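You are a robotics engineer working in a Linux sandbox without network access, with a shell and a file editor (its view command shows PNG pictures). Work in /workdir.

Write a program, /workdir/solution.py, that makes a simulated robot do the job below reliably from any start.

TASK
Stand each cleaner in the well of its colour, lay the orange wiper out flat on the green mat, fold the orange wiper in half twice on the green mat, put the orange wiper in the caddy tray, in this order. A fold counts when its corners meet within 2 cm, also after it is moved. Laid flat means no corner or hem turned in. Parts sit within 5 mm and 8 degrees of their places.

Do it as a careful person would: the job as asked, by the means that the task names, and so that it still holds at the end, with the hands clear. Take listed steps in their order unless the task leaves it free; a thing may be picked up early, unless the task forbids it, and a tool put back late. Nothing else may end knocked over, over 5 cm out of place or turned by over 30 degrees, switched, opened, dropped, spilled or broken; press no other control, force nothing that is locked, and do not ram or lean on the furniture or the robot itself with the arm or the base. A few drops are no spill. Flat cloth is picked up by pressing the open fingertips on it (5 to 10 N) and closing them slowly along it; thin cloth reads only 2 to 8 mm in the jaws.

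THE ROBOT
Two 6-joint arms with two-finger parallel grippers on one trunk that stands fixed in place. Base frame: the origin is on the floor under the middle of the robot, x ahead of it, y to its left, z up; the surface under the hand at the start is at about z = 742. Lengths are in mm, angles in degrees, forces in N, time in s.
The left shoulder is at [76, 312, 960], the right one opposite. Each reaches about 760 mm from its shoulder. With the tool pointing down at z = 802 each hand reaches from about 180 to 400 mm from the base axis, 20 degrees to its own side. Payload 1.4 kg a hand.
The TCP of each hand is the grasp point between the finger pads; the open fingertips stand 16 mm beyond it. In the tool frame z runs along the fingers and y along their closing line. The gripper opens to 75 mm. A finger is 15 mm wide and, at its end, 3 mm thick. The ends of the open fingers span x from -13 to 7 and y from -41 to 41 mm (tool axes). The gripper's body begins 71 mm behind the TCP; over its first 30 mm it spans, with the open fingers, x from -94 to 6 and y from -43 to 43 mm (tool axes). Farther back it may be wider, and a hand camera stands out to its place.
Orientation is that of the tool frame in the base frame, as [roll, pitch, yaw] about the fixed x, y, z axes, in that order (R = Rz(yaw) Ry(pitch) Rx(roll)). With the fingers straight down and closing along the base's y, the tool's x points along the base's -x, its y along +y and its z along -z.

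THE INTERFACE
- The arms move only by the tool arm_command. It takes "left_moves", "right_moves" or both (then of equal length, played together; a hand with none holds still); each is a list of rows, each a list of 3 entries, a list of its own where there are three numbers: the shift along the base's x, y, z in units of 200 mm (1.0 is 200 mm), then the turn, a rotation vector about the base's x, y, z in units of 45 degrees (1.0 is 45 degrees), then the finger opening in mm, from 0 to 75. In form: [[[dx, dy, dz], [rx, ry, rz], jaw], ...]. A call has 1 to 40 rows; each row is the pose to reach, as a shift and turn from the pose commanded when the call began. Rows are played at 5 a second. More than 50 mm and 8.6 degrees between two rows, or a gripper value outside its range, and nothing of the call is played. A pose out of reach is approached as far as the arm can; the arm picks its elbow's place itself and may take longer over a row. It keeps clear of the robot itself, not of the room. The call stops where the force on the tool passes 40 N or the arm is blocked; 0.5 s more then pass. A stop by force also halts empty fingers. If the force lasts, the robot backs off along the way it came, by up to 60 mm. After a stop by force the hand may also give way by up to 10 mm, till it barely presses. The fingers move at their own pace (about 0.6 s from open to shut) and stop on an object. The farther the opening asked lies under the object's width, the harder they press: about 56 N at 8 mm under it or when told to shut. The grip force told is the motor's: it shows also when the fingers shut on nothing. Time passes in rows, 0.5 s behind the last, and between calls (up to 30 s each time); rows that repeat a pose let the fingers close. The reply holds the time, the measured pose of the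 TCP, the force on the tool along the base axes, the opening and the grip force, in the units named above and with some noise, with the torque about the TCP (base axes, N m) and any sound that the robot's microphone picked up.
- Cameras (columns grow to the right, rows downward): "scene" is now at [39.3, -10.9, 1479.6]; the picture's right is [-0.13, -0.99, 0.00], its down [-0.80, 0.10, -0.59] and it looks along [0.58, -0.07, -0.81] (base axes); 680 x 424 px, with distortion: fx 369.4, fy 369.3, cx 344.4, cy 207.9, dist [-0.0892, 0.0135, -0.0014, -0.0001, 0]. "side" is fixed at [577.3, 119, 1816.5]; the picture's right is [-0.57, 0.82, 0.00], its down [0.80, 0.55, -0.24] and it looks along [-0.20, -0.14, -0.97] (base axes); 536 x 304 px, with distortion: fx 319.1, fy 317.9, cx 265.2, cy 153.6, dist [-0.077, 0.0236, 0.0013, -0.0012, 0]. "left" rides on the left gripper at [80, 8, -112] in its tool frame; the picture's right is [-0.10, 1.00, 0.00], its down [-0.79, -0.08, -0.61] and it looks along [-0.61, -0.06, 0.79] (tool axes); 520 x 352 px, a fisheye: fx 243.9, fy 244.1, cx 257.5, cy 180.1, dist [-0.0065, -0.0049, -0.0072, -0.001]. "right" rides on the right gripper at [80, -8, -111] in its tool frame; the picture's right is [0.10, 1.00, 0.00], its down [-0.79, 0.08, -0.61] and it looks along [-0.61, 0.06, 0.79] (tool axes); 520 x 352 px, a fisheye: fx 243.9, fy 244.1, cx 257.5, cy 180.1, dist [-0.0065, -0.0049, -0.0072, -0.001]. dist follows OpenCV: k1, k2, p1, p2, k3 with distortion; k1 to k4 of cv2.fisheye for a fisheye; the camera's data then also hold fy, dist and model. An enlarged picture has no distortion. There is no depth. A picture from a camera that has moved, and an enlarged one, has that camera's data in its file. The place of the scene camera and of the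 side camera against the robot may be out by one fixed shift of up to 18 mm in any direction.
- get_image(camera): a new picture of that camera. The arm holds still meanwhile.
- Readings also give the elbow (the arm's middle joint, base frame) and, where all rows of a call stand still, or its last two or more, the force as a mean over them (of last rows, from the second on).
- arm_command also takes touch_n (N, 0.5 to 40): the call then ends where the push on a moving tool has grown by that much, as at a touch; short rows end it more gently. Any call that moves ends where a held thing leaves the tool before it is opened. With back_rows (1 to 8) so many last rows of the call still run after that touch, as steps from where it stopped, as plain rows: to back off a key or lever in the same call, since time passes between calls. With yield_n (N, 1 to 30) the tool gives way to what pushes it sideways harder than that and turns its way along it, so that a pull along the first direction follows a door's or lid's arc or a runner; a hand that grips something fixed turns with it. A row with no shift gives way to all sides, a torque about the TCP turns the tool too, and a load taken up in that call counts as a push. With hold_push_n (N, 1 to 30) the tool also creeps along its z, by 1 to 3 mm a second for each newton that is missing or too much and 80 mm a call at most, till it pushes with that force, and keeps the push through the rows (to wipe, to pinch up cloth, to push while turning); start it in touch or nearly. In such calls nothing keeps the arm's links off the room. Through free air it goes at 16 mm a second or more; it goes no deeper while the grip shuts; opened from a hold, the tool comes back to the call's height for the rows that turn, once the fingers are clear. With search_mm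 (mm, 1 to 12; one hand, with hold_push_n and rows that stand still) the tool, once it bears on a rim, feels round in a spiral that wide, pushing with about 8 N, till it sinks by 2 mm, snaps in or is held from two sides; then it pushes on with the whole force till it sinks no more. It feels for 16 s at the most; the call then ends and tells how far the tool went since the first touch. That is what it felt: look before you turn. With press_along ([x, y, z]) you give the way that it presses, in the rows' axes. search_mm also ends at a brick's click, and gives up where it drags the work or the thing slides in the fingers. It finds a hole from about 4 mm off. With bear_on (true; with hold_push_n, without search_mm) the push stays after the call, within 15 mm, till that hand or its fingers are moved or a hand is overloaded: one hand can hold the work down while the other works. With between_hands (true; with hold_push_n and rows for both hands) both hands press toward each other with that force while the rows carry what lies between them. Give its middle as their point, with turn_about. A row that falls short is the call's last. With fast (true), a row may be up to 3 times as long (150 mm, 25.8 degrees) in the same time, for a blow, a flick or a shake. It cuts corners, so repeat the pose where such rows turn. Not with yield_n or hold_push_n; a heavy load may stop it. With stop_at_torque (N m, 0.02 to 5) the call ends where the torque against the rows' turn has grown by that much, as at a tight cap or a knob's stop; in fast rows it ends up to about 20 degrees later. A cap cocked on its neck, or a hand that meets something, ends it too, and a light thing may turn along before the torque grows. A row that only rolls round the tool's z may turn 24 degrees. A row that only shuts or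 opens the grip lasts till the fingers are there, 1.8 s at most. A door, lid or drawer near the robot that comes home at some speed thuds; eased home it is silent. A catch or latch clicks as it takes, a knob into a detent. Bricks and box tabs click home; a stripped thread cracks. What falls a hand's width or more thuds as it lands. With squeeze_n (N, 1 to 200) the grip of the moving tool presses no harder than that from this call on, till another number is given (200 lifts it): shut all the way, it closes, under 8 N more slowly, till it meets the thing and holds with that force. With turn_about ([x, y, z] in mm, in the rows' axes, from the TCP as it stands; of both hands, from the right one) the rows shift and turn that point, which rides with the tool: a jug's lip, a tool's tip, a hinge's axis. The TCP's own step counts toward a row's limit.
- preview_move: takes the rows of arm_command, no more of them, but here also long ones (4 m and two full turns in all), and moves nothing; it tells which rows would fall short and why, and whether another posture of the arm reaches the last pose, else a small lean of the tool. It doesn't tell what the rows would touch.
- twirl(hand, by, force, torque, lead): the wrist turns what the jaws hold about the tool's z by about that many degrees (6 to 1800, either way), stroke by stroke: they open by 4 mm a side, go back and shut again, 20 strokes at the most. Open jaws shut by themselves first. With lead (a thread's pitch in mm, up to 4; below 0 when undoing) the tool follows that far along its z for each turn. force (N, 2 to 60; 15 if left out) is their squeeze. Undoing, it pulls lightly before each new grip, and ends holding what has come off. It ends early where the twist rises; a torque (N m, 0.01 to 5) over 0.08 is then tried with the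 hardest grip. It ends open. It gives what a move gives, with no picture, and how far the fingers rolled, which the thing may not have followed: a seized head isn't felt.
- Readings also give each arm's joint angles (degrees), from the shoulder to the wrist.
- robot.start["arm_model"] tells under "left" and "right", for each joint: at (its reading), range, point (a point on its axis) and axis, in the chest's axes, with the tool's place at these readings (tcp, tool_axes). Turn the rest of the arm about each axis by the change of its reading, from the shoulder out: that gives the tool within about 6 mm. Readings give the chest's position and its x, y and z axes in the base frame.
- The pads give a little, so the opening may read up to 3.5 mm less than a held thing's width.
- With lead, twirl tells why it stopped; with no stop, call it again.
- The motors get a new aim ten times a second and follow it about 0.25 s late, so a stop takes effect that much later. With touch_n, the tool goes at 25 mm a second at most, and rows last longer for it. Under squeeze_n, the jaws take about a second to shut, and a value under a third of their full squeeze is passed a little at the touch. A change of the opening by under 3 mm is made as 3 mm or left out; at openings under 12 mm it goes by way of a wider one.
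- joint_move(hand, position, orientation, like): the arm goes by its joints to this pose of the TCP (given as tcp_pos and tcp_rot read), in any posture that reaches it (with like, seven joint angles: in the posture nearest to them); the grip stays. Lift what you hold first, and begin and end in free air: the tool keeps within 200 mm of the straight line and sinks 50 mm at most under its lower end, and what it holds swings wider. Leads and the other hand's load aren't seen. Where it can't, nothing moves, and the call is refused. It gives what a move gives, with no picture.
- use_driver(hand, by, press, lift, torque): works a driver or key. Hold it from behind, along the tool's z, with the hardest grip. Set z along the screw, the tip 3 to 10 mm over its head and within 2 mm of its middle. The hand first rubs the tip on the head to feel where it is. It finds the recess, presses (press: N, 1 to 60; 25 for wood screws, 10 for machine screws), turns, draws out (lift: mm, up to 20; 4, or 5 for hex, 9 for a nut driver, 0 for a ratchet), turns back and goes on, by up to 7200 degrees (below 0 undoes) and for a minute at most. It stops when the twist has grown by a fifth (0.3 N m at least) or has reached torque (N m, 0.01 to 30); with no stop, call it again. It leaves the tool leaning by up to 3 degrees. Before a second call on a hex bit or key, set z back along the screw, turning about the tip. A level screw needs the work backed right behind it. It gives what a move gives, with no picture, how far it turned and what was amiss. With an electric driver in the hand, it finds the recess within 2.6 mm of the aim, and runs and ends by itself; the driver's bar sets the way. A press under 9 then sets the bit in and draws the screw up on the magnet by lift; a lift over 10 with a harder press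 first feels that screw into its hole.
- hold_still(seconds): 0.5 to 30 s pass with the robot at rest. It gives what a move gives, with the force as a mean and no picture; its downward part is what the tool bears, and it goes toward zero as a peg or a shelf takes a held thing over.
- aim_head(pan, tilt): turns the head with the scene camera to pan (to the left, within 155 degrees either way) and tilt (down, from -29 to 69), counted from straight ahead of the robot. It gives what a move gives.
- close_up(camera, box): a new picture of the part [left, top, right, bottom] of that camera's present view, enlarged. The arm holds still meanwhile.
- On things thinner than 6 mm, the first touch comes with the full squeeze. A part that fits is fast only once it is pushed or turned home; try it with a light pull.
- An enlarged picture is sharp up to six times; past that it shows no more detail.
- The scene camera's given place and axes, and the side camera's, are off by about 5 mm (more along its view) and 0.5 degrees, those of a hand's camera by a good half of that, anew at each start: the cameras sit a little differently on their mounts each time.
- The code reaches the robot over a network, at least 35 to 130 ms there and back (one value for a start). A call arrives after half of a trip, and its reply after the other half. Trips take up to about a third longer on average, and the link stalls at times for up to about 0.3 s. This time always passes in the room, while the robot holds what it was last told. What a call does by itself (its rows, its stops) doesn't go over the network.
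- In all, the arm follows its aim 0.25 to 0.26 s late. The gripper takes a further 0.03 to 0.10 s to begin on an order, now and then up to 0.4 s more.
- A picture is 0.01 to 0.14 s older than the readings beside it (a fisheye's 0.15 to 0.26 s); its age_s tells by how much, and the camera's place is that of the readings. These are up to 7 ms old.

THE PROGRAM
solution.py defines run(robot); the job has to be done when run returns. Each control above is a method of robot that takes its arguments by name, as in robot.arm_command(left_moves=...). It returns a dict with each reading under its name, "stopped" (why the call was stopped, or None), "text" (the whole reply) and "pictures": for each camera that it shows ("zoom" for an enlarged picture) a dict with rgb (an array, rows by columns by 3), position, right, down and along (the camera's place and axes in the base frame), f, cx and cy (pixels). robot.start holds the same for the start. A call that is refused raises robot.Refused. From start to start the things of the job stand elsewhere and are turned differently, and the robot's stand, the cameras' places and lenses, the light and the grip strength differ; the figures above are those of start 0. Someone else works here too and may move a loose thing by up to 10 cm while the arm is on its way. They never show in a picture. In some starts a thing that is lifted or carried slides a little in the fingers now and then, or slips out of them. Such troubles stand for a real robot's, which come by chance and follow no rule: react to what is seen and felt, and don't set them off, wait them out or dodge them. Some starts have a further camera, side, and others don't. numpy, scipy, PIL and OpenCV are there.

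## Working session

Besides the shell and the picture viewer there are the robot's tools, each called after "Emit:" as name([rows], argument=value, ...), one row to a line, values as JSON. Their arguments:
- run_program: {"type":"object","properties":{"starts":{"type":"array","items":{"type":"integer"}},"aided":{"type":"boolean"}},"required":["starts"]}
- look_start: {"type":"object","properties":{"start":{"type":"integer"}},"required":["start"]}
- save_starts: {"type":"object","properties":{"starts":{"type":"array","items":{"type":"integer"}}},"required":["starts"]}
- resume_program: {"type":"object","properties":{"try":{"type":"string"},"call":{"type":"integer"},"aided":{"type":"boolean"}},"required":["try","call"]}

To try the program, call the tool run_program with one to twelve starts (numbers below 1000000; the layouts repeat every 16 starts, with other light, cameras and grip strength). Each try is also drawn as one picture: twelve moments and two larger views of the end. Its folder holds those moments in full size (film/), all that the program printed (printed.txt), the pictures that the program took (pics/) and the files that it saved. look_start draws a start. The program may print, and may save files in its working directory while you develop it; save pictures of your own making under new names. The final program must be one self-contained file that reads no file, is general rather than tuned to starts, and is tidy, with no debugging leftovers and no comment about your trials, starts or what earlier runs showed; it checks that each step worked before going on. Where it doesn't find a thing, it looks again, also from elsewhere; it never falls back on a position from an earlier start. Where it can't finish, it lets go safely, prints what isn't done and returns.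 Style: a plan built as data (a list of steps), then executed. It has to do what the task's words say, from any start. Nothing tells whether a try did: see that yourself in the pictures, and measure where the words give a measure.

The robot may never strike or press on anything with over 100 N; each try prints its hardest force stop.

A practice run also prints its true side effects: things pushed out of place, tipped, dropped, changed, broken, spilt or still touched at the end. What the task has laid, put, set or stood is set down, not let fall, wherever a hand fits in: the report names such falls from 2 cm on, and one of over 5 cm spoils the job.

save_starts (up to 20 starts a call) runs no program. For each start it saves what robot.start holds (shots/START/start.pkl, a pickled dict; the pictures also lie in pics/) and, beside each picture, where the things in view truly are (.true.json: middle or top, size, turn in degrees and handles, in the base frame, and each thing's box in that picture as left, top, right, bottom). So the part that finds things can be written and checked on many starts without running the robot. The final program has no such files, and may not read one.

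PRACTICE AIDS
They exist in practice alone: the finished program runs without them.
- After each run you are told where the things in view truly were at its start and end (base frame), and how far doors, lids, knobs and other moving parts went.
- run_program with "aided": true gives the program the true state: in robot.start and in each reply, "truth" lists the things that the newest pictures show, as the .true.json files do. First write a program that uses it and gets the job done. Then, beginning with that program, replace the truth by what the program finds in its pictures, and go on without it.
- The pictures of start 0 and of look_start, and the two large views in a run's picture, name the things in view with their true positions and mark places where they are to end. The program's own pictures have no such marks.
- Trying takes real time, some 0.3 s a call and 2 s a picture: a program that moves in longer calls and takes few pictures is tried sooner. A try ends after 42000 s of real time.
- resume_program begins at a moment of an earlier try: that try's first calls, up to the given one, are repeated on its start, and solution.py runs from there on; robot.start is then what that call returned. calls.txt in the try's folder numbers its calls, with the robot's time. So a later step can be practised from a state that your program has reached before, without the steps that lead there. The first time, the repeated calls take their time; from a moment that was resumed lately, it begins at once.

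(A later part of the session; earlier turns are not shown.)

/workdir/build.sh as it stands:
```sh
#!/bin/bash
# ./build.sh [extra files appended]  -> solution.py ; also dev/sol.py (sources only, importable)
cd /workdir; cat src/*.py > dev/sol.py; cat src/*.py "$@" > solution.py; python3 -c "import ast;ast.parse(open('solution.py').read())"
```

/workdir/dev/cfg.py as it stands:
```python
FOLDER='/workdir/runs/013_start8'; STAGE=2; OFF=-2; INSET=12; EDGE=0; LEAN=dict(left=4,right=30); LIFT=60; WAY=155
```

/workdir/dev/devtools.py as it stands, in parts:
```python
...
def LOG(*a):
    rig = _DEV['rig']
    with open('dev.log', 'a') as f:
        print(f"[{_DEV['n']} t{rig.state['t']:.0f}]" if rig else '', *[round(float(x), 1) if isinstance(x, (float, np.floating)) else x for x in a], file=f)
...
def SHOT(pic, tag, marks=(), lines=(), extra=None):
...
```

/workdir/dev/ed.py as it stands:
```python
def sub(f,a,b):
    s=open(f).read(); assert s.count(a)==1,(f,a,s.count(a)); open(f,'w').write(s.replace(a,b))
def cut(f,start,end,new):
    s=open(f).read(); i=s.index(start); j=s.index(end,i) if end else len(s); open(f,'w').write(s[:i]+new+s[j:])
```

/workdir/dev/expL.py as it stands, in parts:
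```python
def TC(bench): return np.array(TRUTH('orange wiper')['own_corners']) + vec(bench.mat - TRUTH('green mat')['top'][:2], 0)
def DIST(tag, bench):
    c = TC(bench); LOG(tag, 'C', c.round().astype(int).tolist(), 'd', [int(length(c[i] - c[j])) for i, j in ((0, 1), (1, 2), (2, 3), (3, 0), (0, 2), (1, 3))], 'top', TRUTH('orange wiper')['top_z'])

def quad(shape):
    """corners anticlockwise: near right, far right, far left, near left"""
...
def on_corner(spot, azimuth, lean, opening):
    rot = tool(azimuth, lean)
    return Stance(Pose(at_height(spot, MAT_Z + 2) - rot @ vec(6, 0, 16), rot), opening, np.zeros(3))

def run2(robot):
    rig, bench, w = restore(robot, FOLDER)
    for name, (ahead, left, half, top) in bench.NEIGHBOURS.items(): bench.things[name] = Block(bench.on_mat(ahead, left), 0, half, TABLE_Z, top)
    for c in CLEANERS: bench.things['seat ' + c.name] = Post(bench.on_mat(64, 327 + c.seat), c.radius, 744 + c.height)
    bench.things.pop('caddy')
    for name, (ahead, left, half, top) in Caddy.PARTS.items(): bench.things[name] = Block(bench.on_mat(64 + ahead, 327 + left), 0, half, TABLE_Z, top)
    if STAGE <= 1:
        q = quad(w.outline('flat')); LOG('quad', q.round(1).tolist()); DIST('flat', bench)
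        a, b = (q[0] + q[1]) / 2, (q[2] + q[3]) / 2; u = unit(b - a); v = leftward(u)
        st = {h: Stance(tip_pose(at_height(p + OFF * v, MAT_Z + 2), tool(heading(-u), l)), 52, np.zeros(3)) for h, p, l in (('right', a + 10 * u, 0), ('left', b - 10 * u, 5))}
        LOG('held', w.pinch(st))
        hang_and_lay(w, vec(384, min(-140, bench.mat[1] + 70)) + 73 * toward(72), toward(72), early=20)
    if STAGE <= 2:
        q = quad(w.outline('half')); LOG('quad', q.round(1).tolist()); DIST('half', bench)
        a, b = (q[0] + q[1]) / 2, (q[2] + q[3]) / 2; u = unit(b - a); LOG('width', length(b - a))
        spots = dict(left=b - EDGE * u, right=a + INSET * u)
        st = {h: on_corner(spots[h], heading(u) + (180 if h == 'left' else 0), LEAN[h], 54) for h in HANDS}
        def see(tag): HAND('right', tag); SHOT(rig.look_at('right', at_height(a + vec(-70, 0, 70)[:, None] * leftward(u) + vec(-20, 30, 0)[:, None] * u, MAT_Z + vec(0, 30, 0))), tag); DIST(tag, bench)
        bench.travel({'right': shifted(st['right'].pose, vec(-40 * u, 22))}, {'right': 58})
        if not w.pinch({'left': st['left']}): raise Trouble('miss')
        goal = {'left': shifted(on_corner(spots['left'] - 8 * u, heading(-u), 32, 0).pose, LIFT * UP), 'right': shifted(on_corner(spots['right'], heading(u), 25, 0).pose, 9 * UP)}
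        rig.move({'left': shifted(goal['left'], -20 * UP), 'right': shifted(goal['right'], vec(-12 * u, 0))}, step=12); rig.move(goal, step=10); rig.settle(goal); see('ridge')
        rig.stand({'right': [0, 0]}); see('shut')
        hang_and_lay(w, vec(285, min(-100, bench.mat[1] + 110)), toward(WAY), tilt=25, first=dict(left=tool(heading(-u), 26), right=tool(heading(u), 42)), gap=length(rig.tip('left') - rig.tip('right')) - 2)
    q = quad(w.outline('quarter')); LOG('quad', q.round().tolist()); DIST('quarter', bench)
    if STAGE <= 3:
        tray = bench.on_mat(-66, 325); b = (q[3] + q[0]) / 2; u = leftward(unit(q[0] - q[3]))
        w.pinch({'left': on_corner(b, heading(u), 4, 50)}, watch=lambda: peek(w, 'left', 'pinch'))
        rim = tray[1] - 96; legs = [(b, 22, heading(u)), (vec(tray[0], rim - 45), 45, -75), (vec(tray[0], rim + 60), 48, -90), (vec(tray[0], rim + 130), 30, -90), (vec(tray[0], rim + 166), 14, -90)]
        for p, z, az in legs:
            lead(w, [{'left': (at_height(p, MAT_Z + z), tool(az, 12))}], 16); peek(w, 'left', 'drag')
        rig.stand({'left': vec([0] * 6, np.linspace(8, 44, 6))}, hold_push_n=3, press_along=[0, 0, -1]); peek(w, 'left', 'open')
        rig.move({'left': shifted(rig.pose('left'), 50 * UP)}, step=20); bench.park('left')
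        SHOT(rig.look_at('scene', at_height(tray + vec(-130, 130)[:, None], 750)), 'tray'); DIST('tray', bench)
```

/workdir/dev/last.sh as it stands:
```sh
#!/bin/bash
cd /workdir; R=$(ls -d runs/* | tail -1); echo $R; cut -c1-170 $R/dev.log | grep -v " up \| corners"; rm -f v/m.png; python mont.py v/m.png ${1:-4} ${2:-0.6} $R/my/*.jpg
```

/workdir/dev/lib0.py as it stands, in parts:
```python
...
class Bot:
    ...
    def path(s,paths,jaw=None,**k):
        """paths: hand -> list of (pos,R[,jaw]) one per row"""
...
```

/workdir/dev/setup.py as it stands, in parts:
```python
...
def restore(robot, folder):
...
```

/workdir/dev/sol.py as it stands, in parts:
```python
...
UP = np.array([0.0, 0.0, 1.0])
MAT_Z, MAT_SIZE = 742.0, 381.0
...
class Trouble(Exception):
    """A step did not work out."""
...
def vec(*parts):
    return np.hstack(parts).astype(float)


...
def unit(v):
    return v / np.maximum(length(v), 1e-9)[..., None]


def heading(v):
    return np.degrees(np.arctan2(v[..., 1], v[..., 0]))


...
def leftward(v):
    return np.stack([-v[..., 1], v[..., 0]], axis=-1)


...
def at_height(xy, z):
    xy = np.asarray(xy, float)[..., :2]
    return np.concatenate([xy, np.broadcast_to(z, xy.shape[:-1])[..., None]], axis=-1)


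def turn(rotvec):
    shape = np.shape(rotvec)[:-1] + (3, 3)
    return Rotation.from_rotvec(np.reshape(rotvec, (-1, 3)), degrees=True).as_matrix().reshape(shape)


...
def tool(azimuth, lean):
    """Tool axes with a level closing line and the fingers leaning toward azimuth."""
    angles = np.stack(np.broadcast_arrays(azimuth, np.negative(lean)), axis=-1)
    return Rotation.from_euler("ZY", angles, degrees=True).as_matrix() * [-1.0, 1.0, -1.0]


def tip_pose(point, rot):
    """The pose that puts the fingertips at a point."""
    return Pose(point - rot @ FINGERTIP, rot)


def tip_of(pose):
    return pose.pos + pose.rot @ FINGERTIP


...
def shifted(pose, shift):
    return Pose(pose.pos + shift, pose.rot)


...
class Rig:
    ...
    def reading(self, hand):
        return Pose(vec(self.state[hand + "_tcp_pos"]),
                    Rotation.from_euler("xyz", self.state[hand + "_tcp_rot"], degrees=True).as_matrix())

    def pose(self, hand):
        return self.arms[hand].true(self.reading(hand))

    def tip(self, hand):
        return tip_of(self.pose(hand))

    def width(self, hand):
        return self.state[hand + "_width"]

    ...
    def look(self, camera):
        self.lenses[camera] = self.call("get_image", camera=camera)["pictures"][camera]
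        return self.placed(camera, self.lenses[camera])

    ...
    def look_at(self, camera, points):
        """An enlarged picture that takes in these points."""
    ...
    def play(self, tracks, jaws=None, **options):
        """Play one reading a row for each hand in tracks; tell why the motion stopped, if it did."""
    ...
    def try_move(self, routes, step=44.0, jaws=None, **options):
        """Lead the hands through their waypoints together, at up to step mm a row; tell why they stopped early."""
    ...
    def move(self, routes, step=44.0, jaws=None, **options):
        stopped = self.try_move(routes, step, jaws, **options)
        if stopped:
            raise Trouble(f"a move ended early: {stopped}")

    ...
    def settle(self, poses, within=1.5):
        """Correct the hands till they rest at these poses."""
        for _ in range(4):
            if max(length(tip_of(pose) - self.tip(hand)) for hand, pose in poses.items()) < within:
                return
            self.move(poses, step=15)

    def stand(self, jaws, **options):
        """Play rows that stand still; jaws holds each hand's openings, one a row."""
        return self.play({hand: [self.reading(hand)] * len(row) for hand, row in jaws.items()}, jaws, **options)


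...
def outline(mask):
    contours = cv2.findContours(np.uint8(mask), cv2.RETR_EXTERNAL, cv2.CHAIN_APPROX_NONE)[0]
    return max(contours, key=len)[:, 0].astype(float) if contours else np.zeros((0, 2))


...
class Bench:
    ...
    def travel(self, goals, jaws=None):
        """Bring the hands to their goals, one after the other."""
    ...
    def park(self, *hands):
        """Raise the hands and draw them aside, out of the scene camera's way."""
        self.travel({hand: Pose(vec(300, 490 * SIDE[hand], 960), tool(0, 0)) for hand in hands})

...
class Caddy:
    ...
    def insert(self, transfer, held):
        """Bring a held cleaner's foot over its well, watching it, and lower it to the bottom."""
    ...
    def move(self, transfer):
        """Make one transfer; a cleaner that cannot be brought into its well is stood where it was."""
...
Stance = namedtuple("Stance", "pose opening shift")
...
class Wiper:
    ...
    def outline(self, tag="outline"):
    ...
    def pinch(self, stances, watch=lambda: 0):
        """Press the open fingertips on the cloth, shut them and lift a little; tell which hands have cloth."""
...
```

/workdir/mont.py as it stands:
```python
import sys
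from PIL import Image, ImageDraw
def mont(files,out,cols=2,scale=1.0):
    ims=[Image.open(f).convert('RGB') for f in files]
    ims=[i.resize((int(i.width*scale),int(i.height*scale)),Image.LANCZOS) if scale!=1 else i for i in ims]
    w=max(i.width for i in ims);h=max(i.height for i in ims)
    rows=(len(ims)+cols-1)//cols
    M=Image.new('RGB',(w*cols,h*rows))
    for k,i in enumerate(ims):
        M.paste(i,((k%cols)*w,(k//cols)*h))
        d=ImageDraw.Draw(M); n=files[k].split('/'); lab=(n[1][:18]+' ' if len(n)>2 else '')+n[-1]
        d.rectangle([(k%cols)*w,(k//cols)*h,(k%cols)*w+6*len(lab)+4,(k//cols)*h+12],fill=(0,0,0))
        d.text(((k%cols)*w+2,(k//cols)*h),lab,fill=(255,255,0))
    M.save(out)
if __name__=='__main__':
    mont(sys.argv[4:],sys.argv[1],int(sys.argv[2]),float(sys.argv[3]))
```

View /workdir/v/m.png

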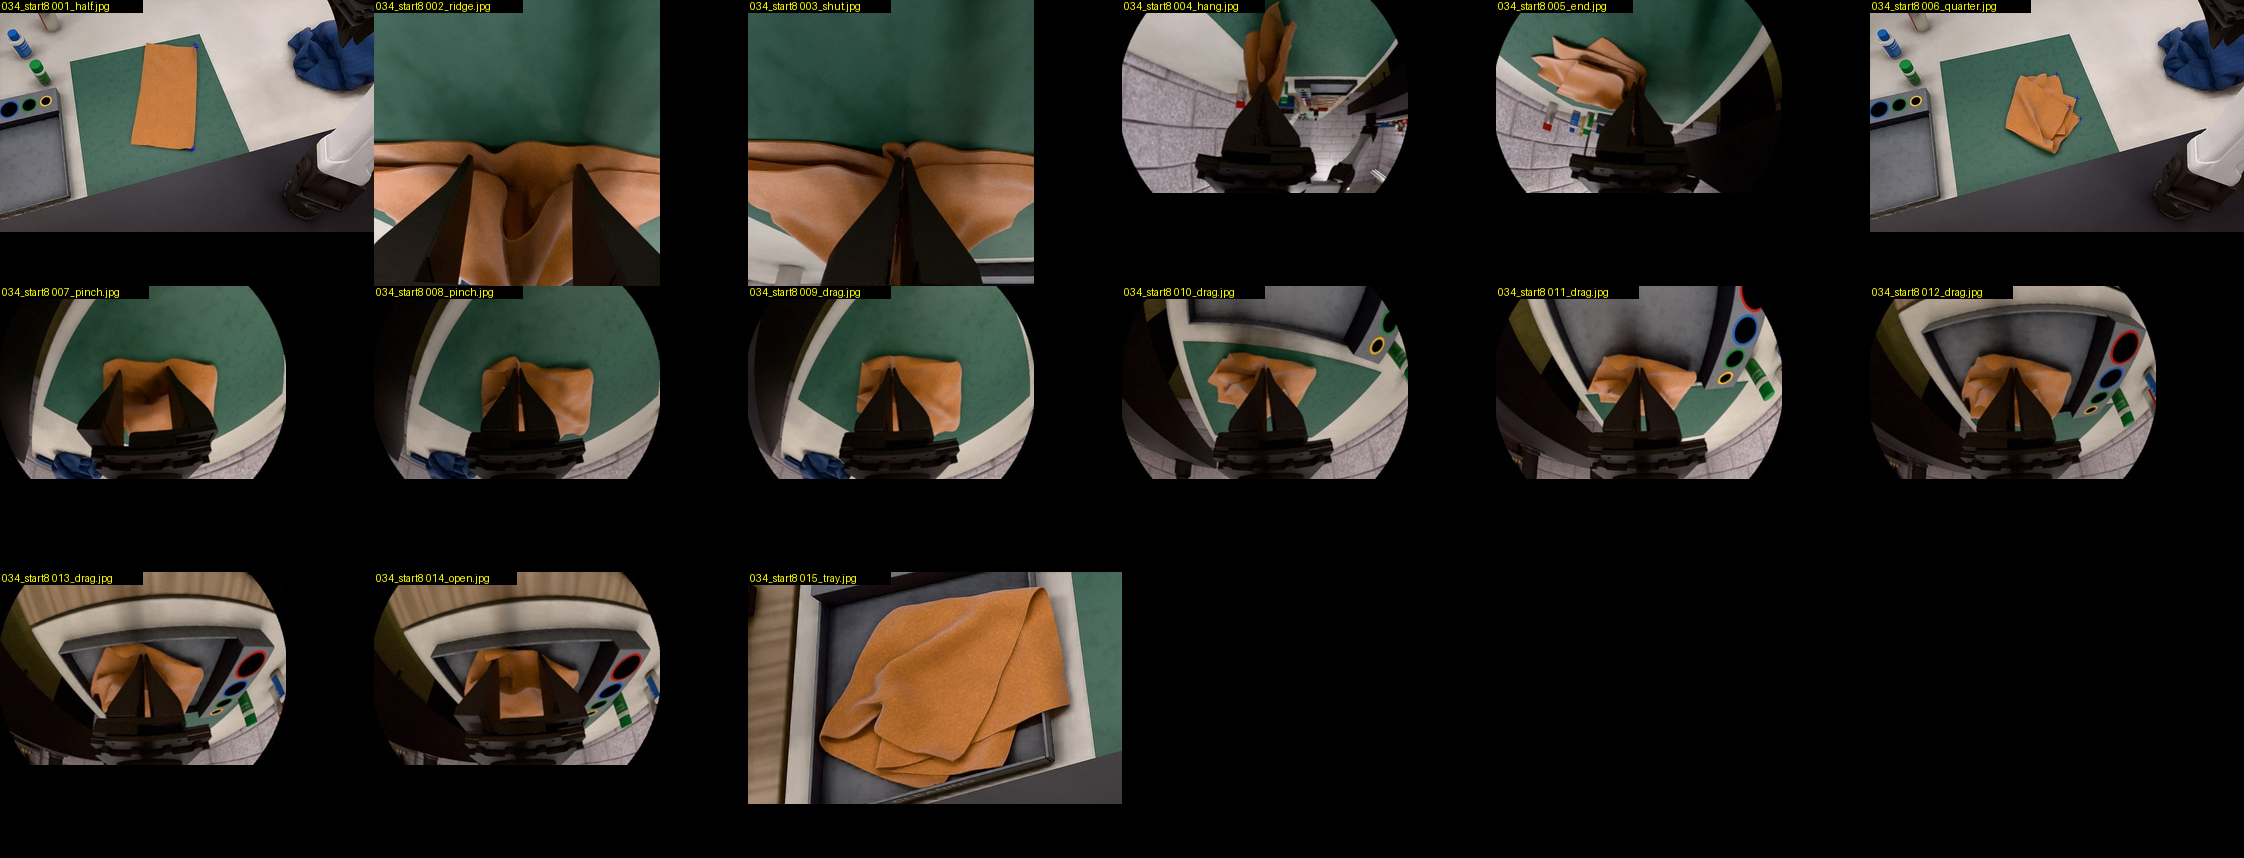

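```bash
cd /workdir
python - <<'EOF'
s=open('/workdir/dev/expL.py').read()
s=s[:s.index("def run2")]+'''
def run2(robot):
    rig, bench, w = restore(robot, FOLDER)
    for along, kind, edge, lean, force, opening in TRIALS:
        shape = w.outline('half'); q = quad(shape); v = unit(q[2] - q[3]); u = leftward(v)
        b = (q[2] + q[3]) / 2 + along * v; p = shape.points - b; p = p[(abs(p @ v) < 30) & (abs(p @ u) < 30)]; k, c = np.polyfit(p @ v, p @ u, 1); b = b + c * u; v = unit(v + k * u); u = leftward(v)
        if kind == 'w': st = on_corner(b - edge * u, heading(-u), lean, opening)
        else: st = Stance(tip_pose(at_height(b + (opening / 2 - edge) * u, MAT_Z + 3), turn(vec(-lean * v, 0)) @ tool(heading(v), 0)), opening, vec(-opening / 2 * u, 0))
        c0 = TC(bench)
        bench.travel({'left': shifted(st.pose, 26 * UP)}, {'left': opening}); rig.settle({'left': shifted(st.pose, 11 * UP)}, 1.2)
        rig.stand({'left': [opening] * 8}, hold_push_n=max(force, 4), press_along=[0, 0, -1]); d0 = rig.tip('left') - tip_of(st.pose)
        jaws = vec(np.linspace(opening, 7, 7), 0, 0, 0)
        stop = rig.play({'left': [shifted(rig.reading('left'), st.shift * (1 - j / opening)) for j in jaws]}, {'left': jaws}, hold_push_n=force, press_along=[0, 0, -1])
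        if stop: rig.stand({'left': [0] * 4}, hold_push_n=force, press_along=[0, 0, -1])
        d1 = rig.tip('left') - tip_of(st.pose) - st.shift; low = rig.pose('left')
        rig.try_move({'left': shifted(low, 40 * UP)}, step=15); c1 = None
        SHOT(rig.look_at('left', rig.tip('left') + at_height(vec(-60, 60)[:, None] * v, vec(-40, 20))), 'up'); rig.look('scene'); c1 = TC(bench); m = c1 - c0
        LOG('TRIAL', along, kind, edge, lean, force, 'down', vec(-d0[:2] @ u, d0[:2] @ v, d0[2]), 'shut', vec(-d1[:2] @ u, d1[:2] @ v, d1[2]), 'w', rig.width('left'), 'B', (m[1] - m[0])[:2] @ v, 'T', (m[2] - m[3])[:2] @ v, 'retract', (m[2] - m[1])[:2] @ u, (m[3] - m[0])[:2] @ u)
        rig.move({'left': shifted(low, 6 * UP)}, step=15)
        rig.stand({'left': vec([0] * 4, np.linspace(8, opening, 6))}, hold_push_n=3, press_along=[0, 0, -1]); rig.move({'left': shifted(rig.pose('left'), 30 * UP)}); bench.park('left')
    DIST('end', bench)
'''
open('/workdir/dev/expN.py','w').write(s)
EOF
echo "FOLDER='/workdir/runs/013_start8'; TRIALS=[(-90,'w',2,18,6,50),(90,'w',3,18,3,50),(-30,'x',22,0,6,40),(30,'x',22,3,5,36),(-30,'w',2,30,5,44),(30,'w',5,18,6,50),(-90,'w',-5,5,5,50),(90,'w',-8,4,5,50)]" > dev/cfg.py; ./build.sh dev/devtools.py dev/setup.py dev/expN.py dev/cfg.py
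```

```text
(no output)
```

Emit:
resume_program(try="029_start8", call=159, aided=true)

```text
start 8: the program ran to its end; ended at 547 s after 133 calls; force stops 0; side effects: none; picture: runs/035_start8/film.png
truly, at the start (base frame, mm): contact cleaner can middle [688.0, 130.0, 802.0], turned 134.0 degrees; alcohol bottle middle [607.0, 212.0, 790.0], turned -26.0 degrees; swab tube middle [502.0, 162.0, 785.0], turned -116.0 degrees; grease pen middle [617.0, 310.0, 795.0], turned -88.0 degrees; orange wiper middle [334.0, -63.0, 764.0], its own corners [[382.0, 26.0, 750.0], [389.0, -71.0, 743.0], [308.0, -124.0, 743.0], [319.0, 15.0, 789.0]], 21% lying open; green mat top [360.0, -95.0, 742.0], turned 90.0 degrees; caddy tray top [294.0, 230.0, 744.0], turned 90.0 degrees; cleaning caddy middle [325.0, 230.0, 759.0], turned -90.0 degrees; black plug middle [422.0, 407.0, 746.0], turned -90.0 degrees; black lead middle [294.0, 431.0, 743.0]; black plug middle [422.0, 455.0, 746.0], turned -90.0 degrees; blue plug middle [422.0, 509.0, 746.0], turned -90.0 degrees; blue lead middle [294.0, 533.0, 743.0]; blue plug middle [422.0, 557.0, 746.0], turned -90.0 degrees; brown plug middle [422.0, 611.0, 746.0], turned -90.0 degrees; brown lead middle [294.0, 635.0, 743.0]
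truly, at the end (base frame, mm): contact cleaner can middle [688.0, 130.0, 802.0], turned 134.0 degrees; alcohol bottle middle [607.0, 212.0, 790.0], turned -26.0 degrees; swab tube middle [502.0, 162.0, 785.0], turned -116.0 degrees; grease pen middle [617.0, 310.0, 795.0], turned -88.0 degrees; orange wiper middle [389.0, -124.0, 749.0], its own corners [[506.0, -233.0, 747.0], [240.0, -125.0, 751.0], [242.0, -107.0, 748.0], [491.0, -216.0, 759.0]], 45% lying open; green mat top [360.0, -95.0, 742.0], turned 90.0 degrees; caddy tray top [294.0, 230.0, 744.0], turned 90.0 degrees; black lead middle [294.0, 431.0, 743.0]; blue lead middle [294.0, 533.0, 743.0]; blue work t-shirt middle [374.0, -616.0, 786.0], its own corners (two of the hem, then the upper outer ends) [[472.0, -659.0, 742.0], [440.0, -640.0, 741.0], [471.0, -576.0, 770.0], [470.0, -590.0, 744.0]], the middle of its top edge [315.0, -595.0, 819.0], 12% lying open; blue plug middle [422.0, 509.0, 746.0], turned -90.0 degrees; black plug middle [422.0, 455.0, 746.0], turned -90.0 degrees; blue plug middle [422.0, 557.0, 746.0], turned -90.0 degrees; black plug middle [422.0, 407.0, 746.0], turned -90.0 degrees; brown lead middle [294.0, 635.0, 743.0]; brown plug middle [422.0, 611.0, 746.0], turned -90.0 degrees
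```

```bash
cd /workdir && dev/last.sh 8 0.42 | grep -v "l[0-9]* right tip"
```

```text
runs/035_start8
[9 t344]   stop: stopped in row 4 (left hand): the held thing left the tool; the commanded pose is now the measured one
[13 t347] TRIAL -90 w 2 18 6 down [ 1.  -0.1 -2.5] shut [ 0.6 -1.5 -2.7] w 1.5 B -0.7 T 1.5 retract 14.1 -1.0
[30 t373] TRIAL 90 w 3 18 3 down [-29.  -58.6   0.4] shut [-28.5 -57.4  -0.5] w 0.0 B 0.0 T 0.0 retract 0.0 0.0
[43 t395]   text: left hand out of reach, approached as far as the arm can: row 4 (row 4: the arm can't take that pose from this posture; short by 2.0 mm and 0.0 degrees)
[46 t396] TRIAL -30 x 22 0 6 down [-2.1 -6.3  2.3] shut [-16.7  -7.7   2.1] w 0.0 B 1.5 T 4.4 retract -0.6 1.5
[53 t411]   text: left hand out of reach, approached as far as the arm can: row 1 (row 1: the arm can't take that pose from this posture; short by 12.0 mm and 1.0 degrees
[58 t417]   text: left hand out of reach, approached as far as the arm can: row 4 (row 4: the arm can't take that pose from this posture; short by 1.0 mm and 0.0 degrees)
[61 t419] TRIAL 30 x 22 3 5 down [-21.3 -47.    2.4] shut [-37.7 -50.    0.4] w 0.0 B 0.0 T 0.0 retract 0.0 0.0
[76 t448] TRIAL -30 w 2 30 5 down [ 1.6  1.7 -2.5] shut [ 3.3 -2.5 -3.5] w 7.2 B 0.5 T 6.0 retract 2.5 0.0
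[90 t473]   stop: stopped in row 6 (left hand): the held thing left the tool; the commanded pose is now the measured one
[94 t481] TRIAL 30 w 5 18 6 down [ -7.8 -12.6   1.5] shut [ -6.3 -13.3   0.9] w 2.3 B 5.5 T 18.4 retract -2.9 4.5
[109 t510] TRIAL -90 w -5 5 5 down [-0.4  0.5 -3.1] shut [-2.1 -7.1 -2.7] w 4.2 B 2.2 T 4.6 retract 12.9 0.0
[125 t536] TRIAL 90 w -8 4 5 down [ -7.  -75.9   1. ] shut [ -7.  -73.7   0.4] w 0.0 B 0.0 T 0.0 retract 0.0 0.0
[130 t547] end C [[501, -223, 747], [235, -115, 751], [237, -97, 748], [486, -206, 759]] d [287, 18, 272, 25, 292, 267] top 773.0
```

View /workdir/v/m.png

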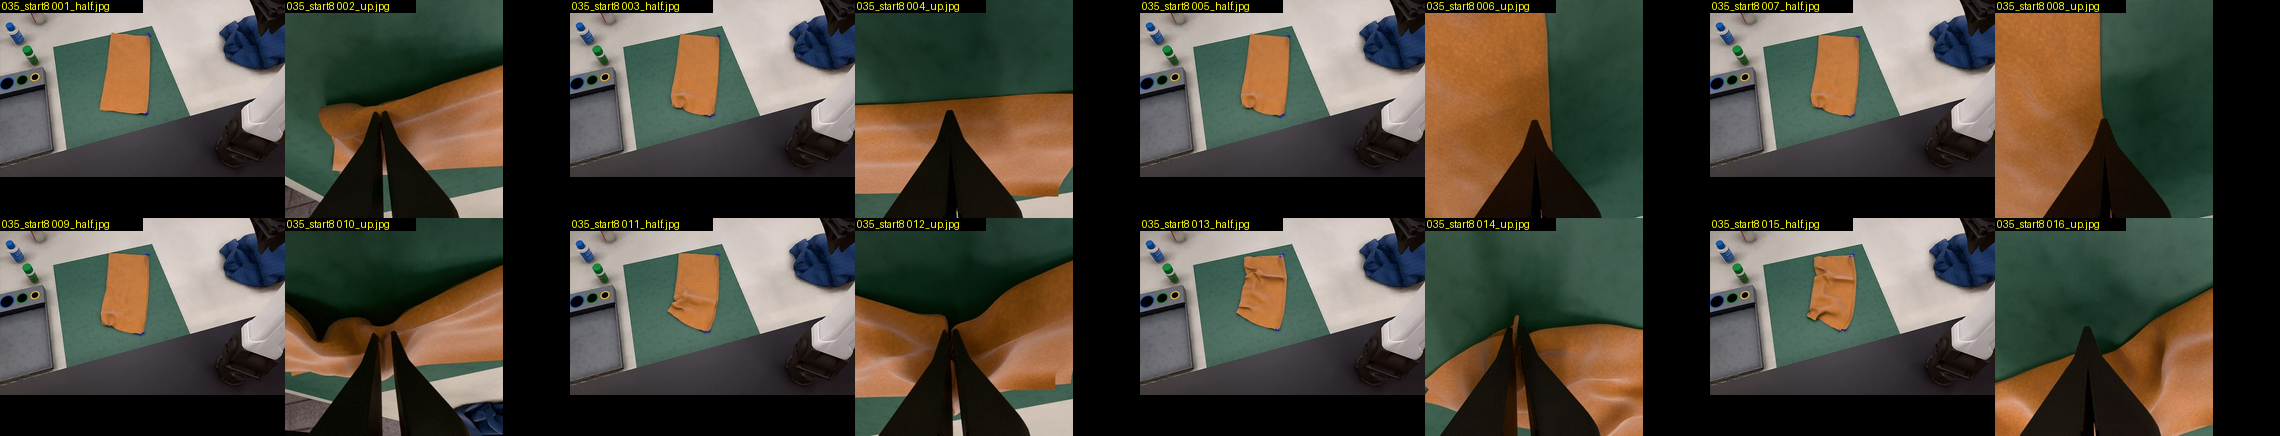

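```bash
cd /workdir
cat > /tmp/e.py <<'EOF'
import sys; sys.path.insert(0,'dev')
from ed import *
e='dev/expL.py'
cut(e,"        bench.travel({'right': shifted(st['right'].pose, vec","        rig.stand({'right': [0, 0]})","""        bench.travel({'right': shifted(st['right'].pose, 24 * UP)}, {'right': 56}); rig.settle({'right': shifted(st['right'].pose, 11 * UP)})
        rig.stand({'right': [56] * 8}, hold_push_n=6, press_along=[0, 0, -1], bear_on=True)
        if not w.pinch({'left': st['left']}): raise Trouble('miss')
        see('pinned')
        goal = {'left': shifted(on_corner(spots['left'] - 6 * u, heading(-u), 32, 0).pose, LIFT * UP), 'right': shifted(on_corner(spots['right'], heading(u), 26, 0).pose, 9 * UP)}
        rig.move({'right': shifted(st['right'].pose, 11 * UP)}); rig.move(goal, step=10); rig.settle(goal); see('ridge')
""")
sub(e,"    if STAGE <= 3:","    if STAGE == 3:")
EOF
python /tmp/e.py; echo "FOLDER='/workdir/runs/013_start8'; STAGE=2; OFF=-2; INSET=13; EDGE=4; LEAN=dict(left=18,right=37); LIFT=62; WAY=155" > dev/cfg.py; ./build.sh dev/devtools.py dev/setup.py dev/expL.py dev/cfg.py; cd /tmp/dry && python k.py 2>&1| head -4
```

```text
(360, -95)
   half 5 room/clear/gap [ 7. 99. 99. 99.]
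   quarter 42 room/clear/gap [10. 12. 21. 48.]
[99 99 99 99] 5.2335896492004395
```

Emit:
resume_program(try="029_start8", call=159, aided=true)

```text
start 8: the program ran to its end; ended at 382 s after 34 calls; force stops 0; side effects: none; picture: runs/036_start8/film.png
truly, at the start (base frame, mm): contact cleaner can middle [688.0, 130.0, 802.0], turned 134.0 degrees; alcohol bottle middle [607.0, 212.0, 790.0], turned -26.0 degrees; swab tube middle [502.0, 162.0, 785.0], turned -116.0 degrees; grease pen middle [617.0, 310.0, 795.0], turned -88.0 degrees; orange wiper middle [334.0, -63.0, 764.0], its own corners [[382.0, 26.0, 750.0], [389.0, -71.0, 743.0], [308.0, -124.0, 743.0], [319.0, 15.0, 789.0]], 21% lying open; green mat top [360.0, -95.0, 742.0], turned 90.0 degrees; caddy tray top [294.0, 230.0, 744.0], turned 90.0 degrees; cleaning caddy middle [325.0, 230.0, 759.0], turned -90.0 degrees; black plug middle [422.0, 407.0, 746.0], turned -90.0 degrees; black lead middle [294.0, 431.0, 743.0]; black plug middle [422.0, 455.0, 746.0], turned -90.0 degrees; blue plug middle [422.0, 509.0, 746.0], turned -90.0 degrees; blue lead middle [294.0, 533.0, 743.0]; blue plug middle [422.0, 557.0, 746.0], turned -90.0 degrees; brown plug middle [422.0, 611.0, 746.0], turned -90.0 degrees; brown lead middle [294.0, 635.0, 743.0]
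truly, at the end (base frame, mm): contact cleaner can middle [688.0, 130.0, 802.0], turned 134.0 degrees; alcohol bottle middle [607.0, 212.0, 790.0], turned -26.0 degrees; swab tube middle [502.0, 162.0, 785.0], turned -116.0 degrees; grease pen middle [617.0, 310.0, 795.0], turned -88.0 degrees; orange wiper middle [360.0, -115.0, 757.0], its own corners [[458.0, -140.0, 743.0], [416.0, -96.0, 747.0], [352.0, -181.0, 743.0], [336.0, -218.0, 743.0]], 30% lying open; green mat top [360.0, -95.0, 742.0], turned 90.0 degrees; caddy tray top [294.0, 230.0, 744.0], turned 90.0 degrees; blue lead middle [294.0, 533.0, 743.0]; black lead middle [294.0, 431.0, 743.0]; blue work t-shirt middle [374.0, -616.0, 786.0], its own corners (two of the hem, then the upper outer ends) [[472.0, -659.0, 742.0], [440.0, -640.0, 741.0], [471.0, -576.0, 770.0], [470.0, -590.0, 744.0]], the middle of its top edge [315.0, -595.0, 819.0], 12% lying open; blue plug middle [422.0, 509.0, 746.0], turned -90.0 degrees; black plug middle [422.0, 455.0, 746.0], turned -90.0 degrees; blue plug middle [422.0, 557.0, 746.0], turned -90.0 degrees; black plug middle [422.0, 407.0, 746.0], turned -90.0 degrees; brown lead middle [294.0, 635.0, 743.0]; brown plug middle [422.0, 611.0, 746.0], turned -90.0 degrees
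```

```bash
cd /workdir && dev/last.sh 7 0.55 | grep -v "l[0-9]* right tip"
```

```text
runs/036_start8
[1 t326] quad [[219.8, -150.2], [493.8, -249.0], [544.8, -115.2], [270.3, -15.1]]
[1 t326] half C [[497, -248, 746], [222, -148, 751], [220, -144, 753], [498, -243, 758]] d [292, 4, 295, 13, 295, 291] top 758.0
[1 t326] width 143.7
[8 t342] down [404.3 -73.6 747.8] left tip [403.7 -74.  744.5] az -110.5 lean 18.0 F [3.4, -2.5, 9.7] w 54.0 0.1
[9 t346] shut left tip [404.2 -74.6 744.3] az -110.2 lean 18.1 F [2.1, -3.2, 7.9] w 1.9 56.3
[10 t347] pinned right tip [ 363.2 -181.8  750.7] az 69.5 lean 37.9 F [-1.9, -1.7, 6.9] w 55.9 0.1
[11 t347] pinned C [[498, -239, 746], [230, -133, 757], [234, -125, 753], [499, -231, 758]] d [288, 9, 285, 14, 287, 286] top 775.0
[17 t353] ridge right tip [ 362.4 -183.8  756.4] az 69.1 lean 26.1 F [1.8, 0.3, -0.8] w 56.2 0.1
[18 t353] ridge C [[495, -217, 747], [250, -120, 757], [255, -116, 752], [490, -208, 759]] d [263, 8, 252, 15, 260, 255] top 826.0
[19 t359] shut right tip [ 363.4 -183.   757.2] az 69.0 lean 26.3 F [-1.0, -0.7, -0.2] w 2.7 10.0
[20 t359] shut C [[491, -216, 744], [251, -121, 758], [258, -120, 751], [472, -211, 758]] d [258, 9, 232, 24, 252, 238] top 826.0
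[20 t359] swivel -4.0
[21 t362] lifted left tip [406.1 -74.2 900.2] az -110.4 lean 31.1 F [-6.6, 4.1, -0.5] w 1.9 56.0
[21 t362] lifted right tip [ 361.1 -188.2  901.2] az 69.2 lean 42.1 F [0.6, 0.9, -2.4] w 2.7 10.5
[23 t364] hang C [[458, -133, 743], [411, -85, 747], [388, -239, 793], [457, -270, 792]] d [67, 162, 75, 145, 136, 195] top 916.0
[25 t367] end C [[453, -129, 743], [411, -86, 747], [347, -171, 743], [331, -207, 743]] d [60, 106, 39, 144, 114, 145] top 794.0
[25 t367] end left tip [311.9 -43.9 757.5] az -112.5 lean 27.9 F [1.0, -1.8, -1.9] w 1.9 56.0
[25 t367] end right tip [ 259.8 -153.4  754.9] az 77.9 lean 33.6 F [-0.7, -1.6, -1.3] w 2.7 9.6
[31 t382] quad [[231.0, -134.0], [340.0, -204.0], [517.0, -70.0], [300.0, -32.0]]
[31 t382] quarter C [[453, -130, 743], [411, -86, 747], [347, -171, 743], [331, -208, 743]] d [60, 106, 40, 144, 113, 145] top 793.0
```

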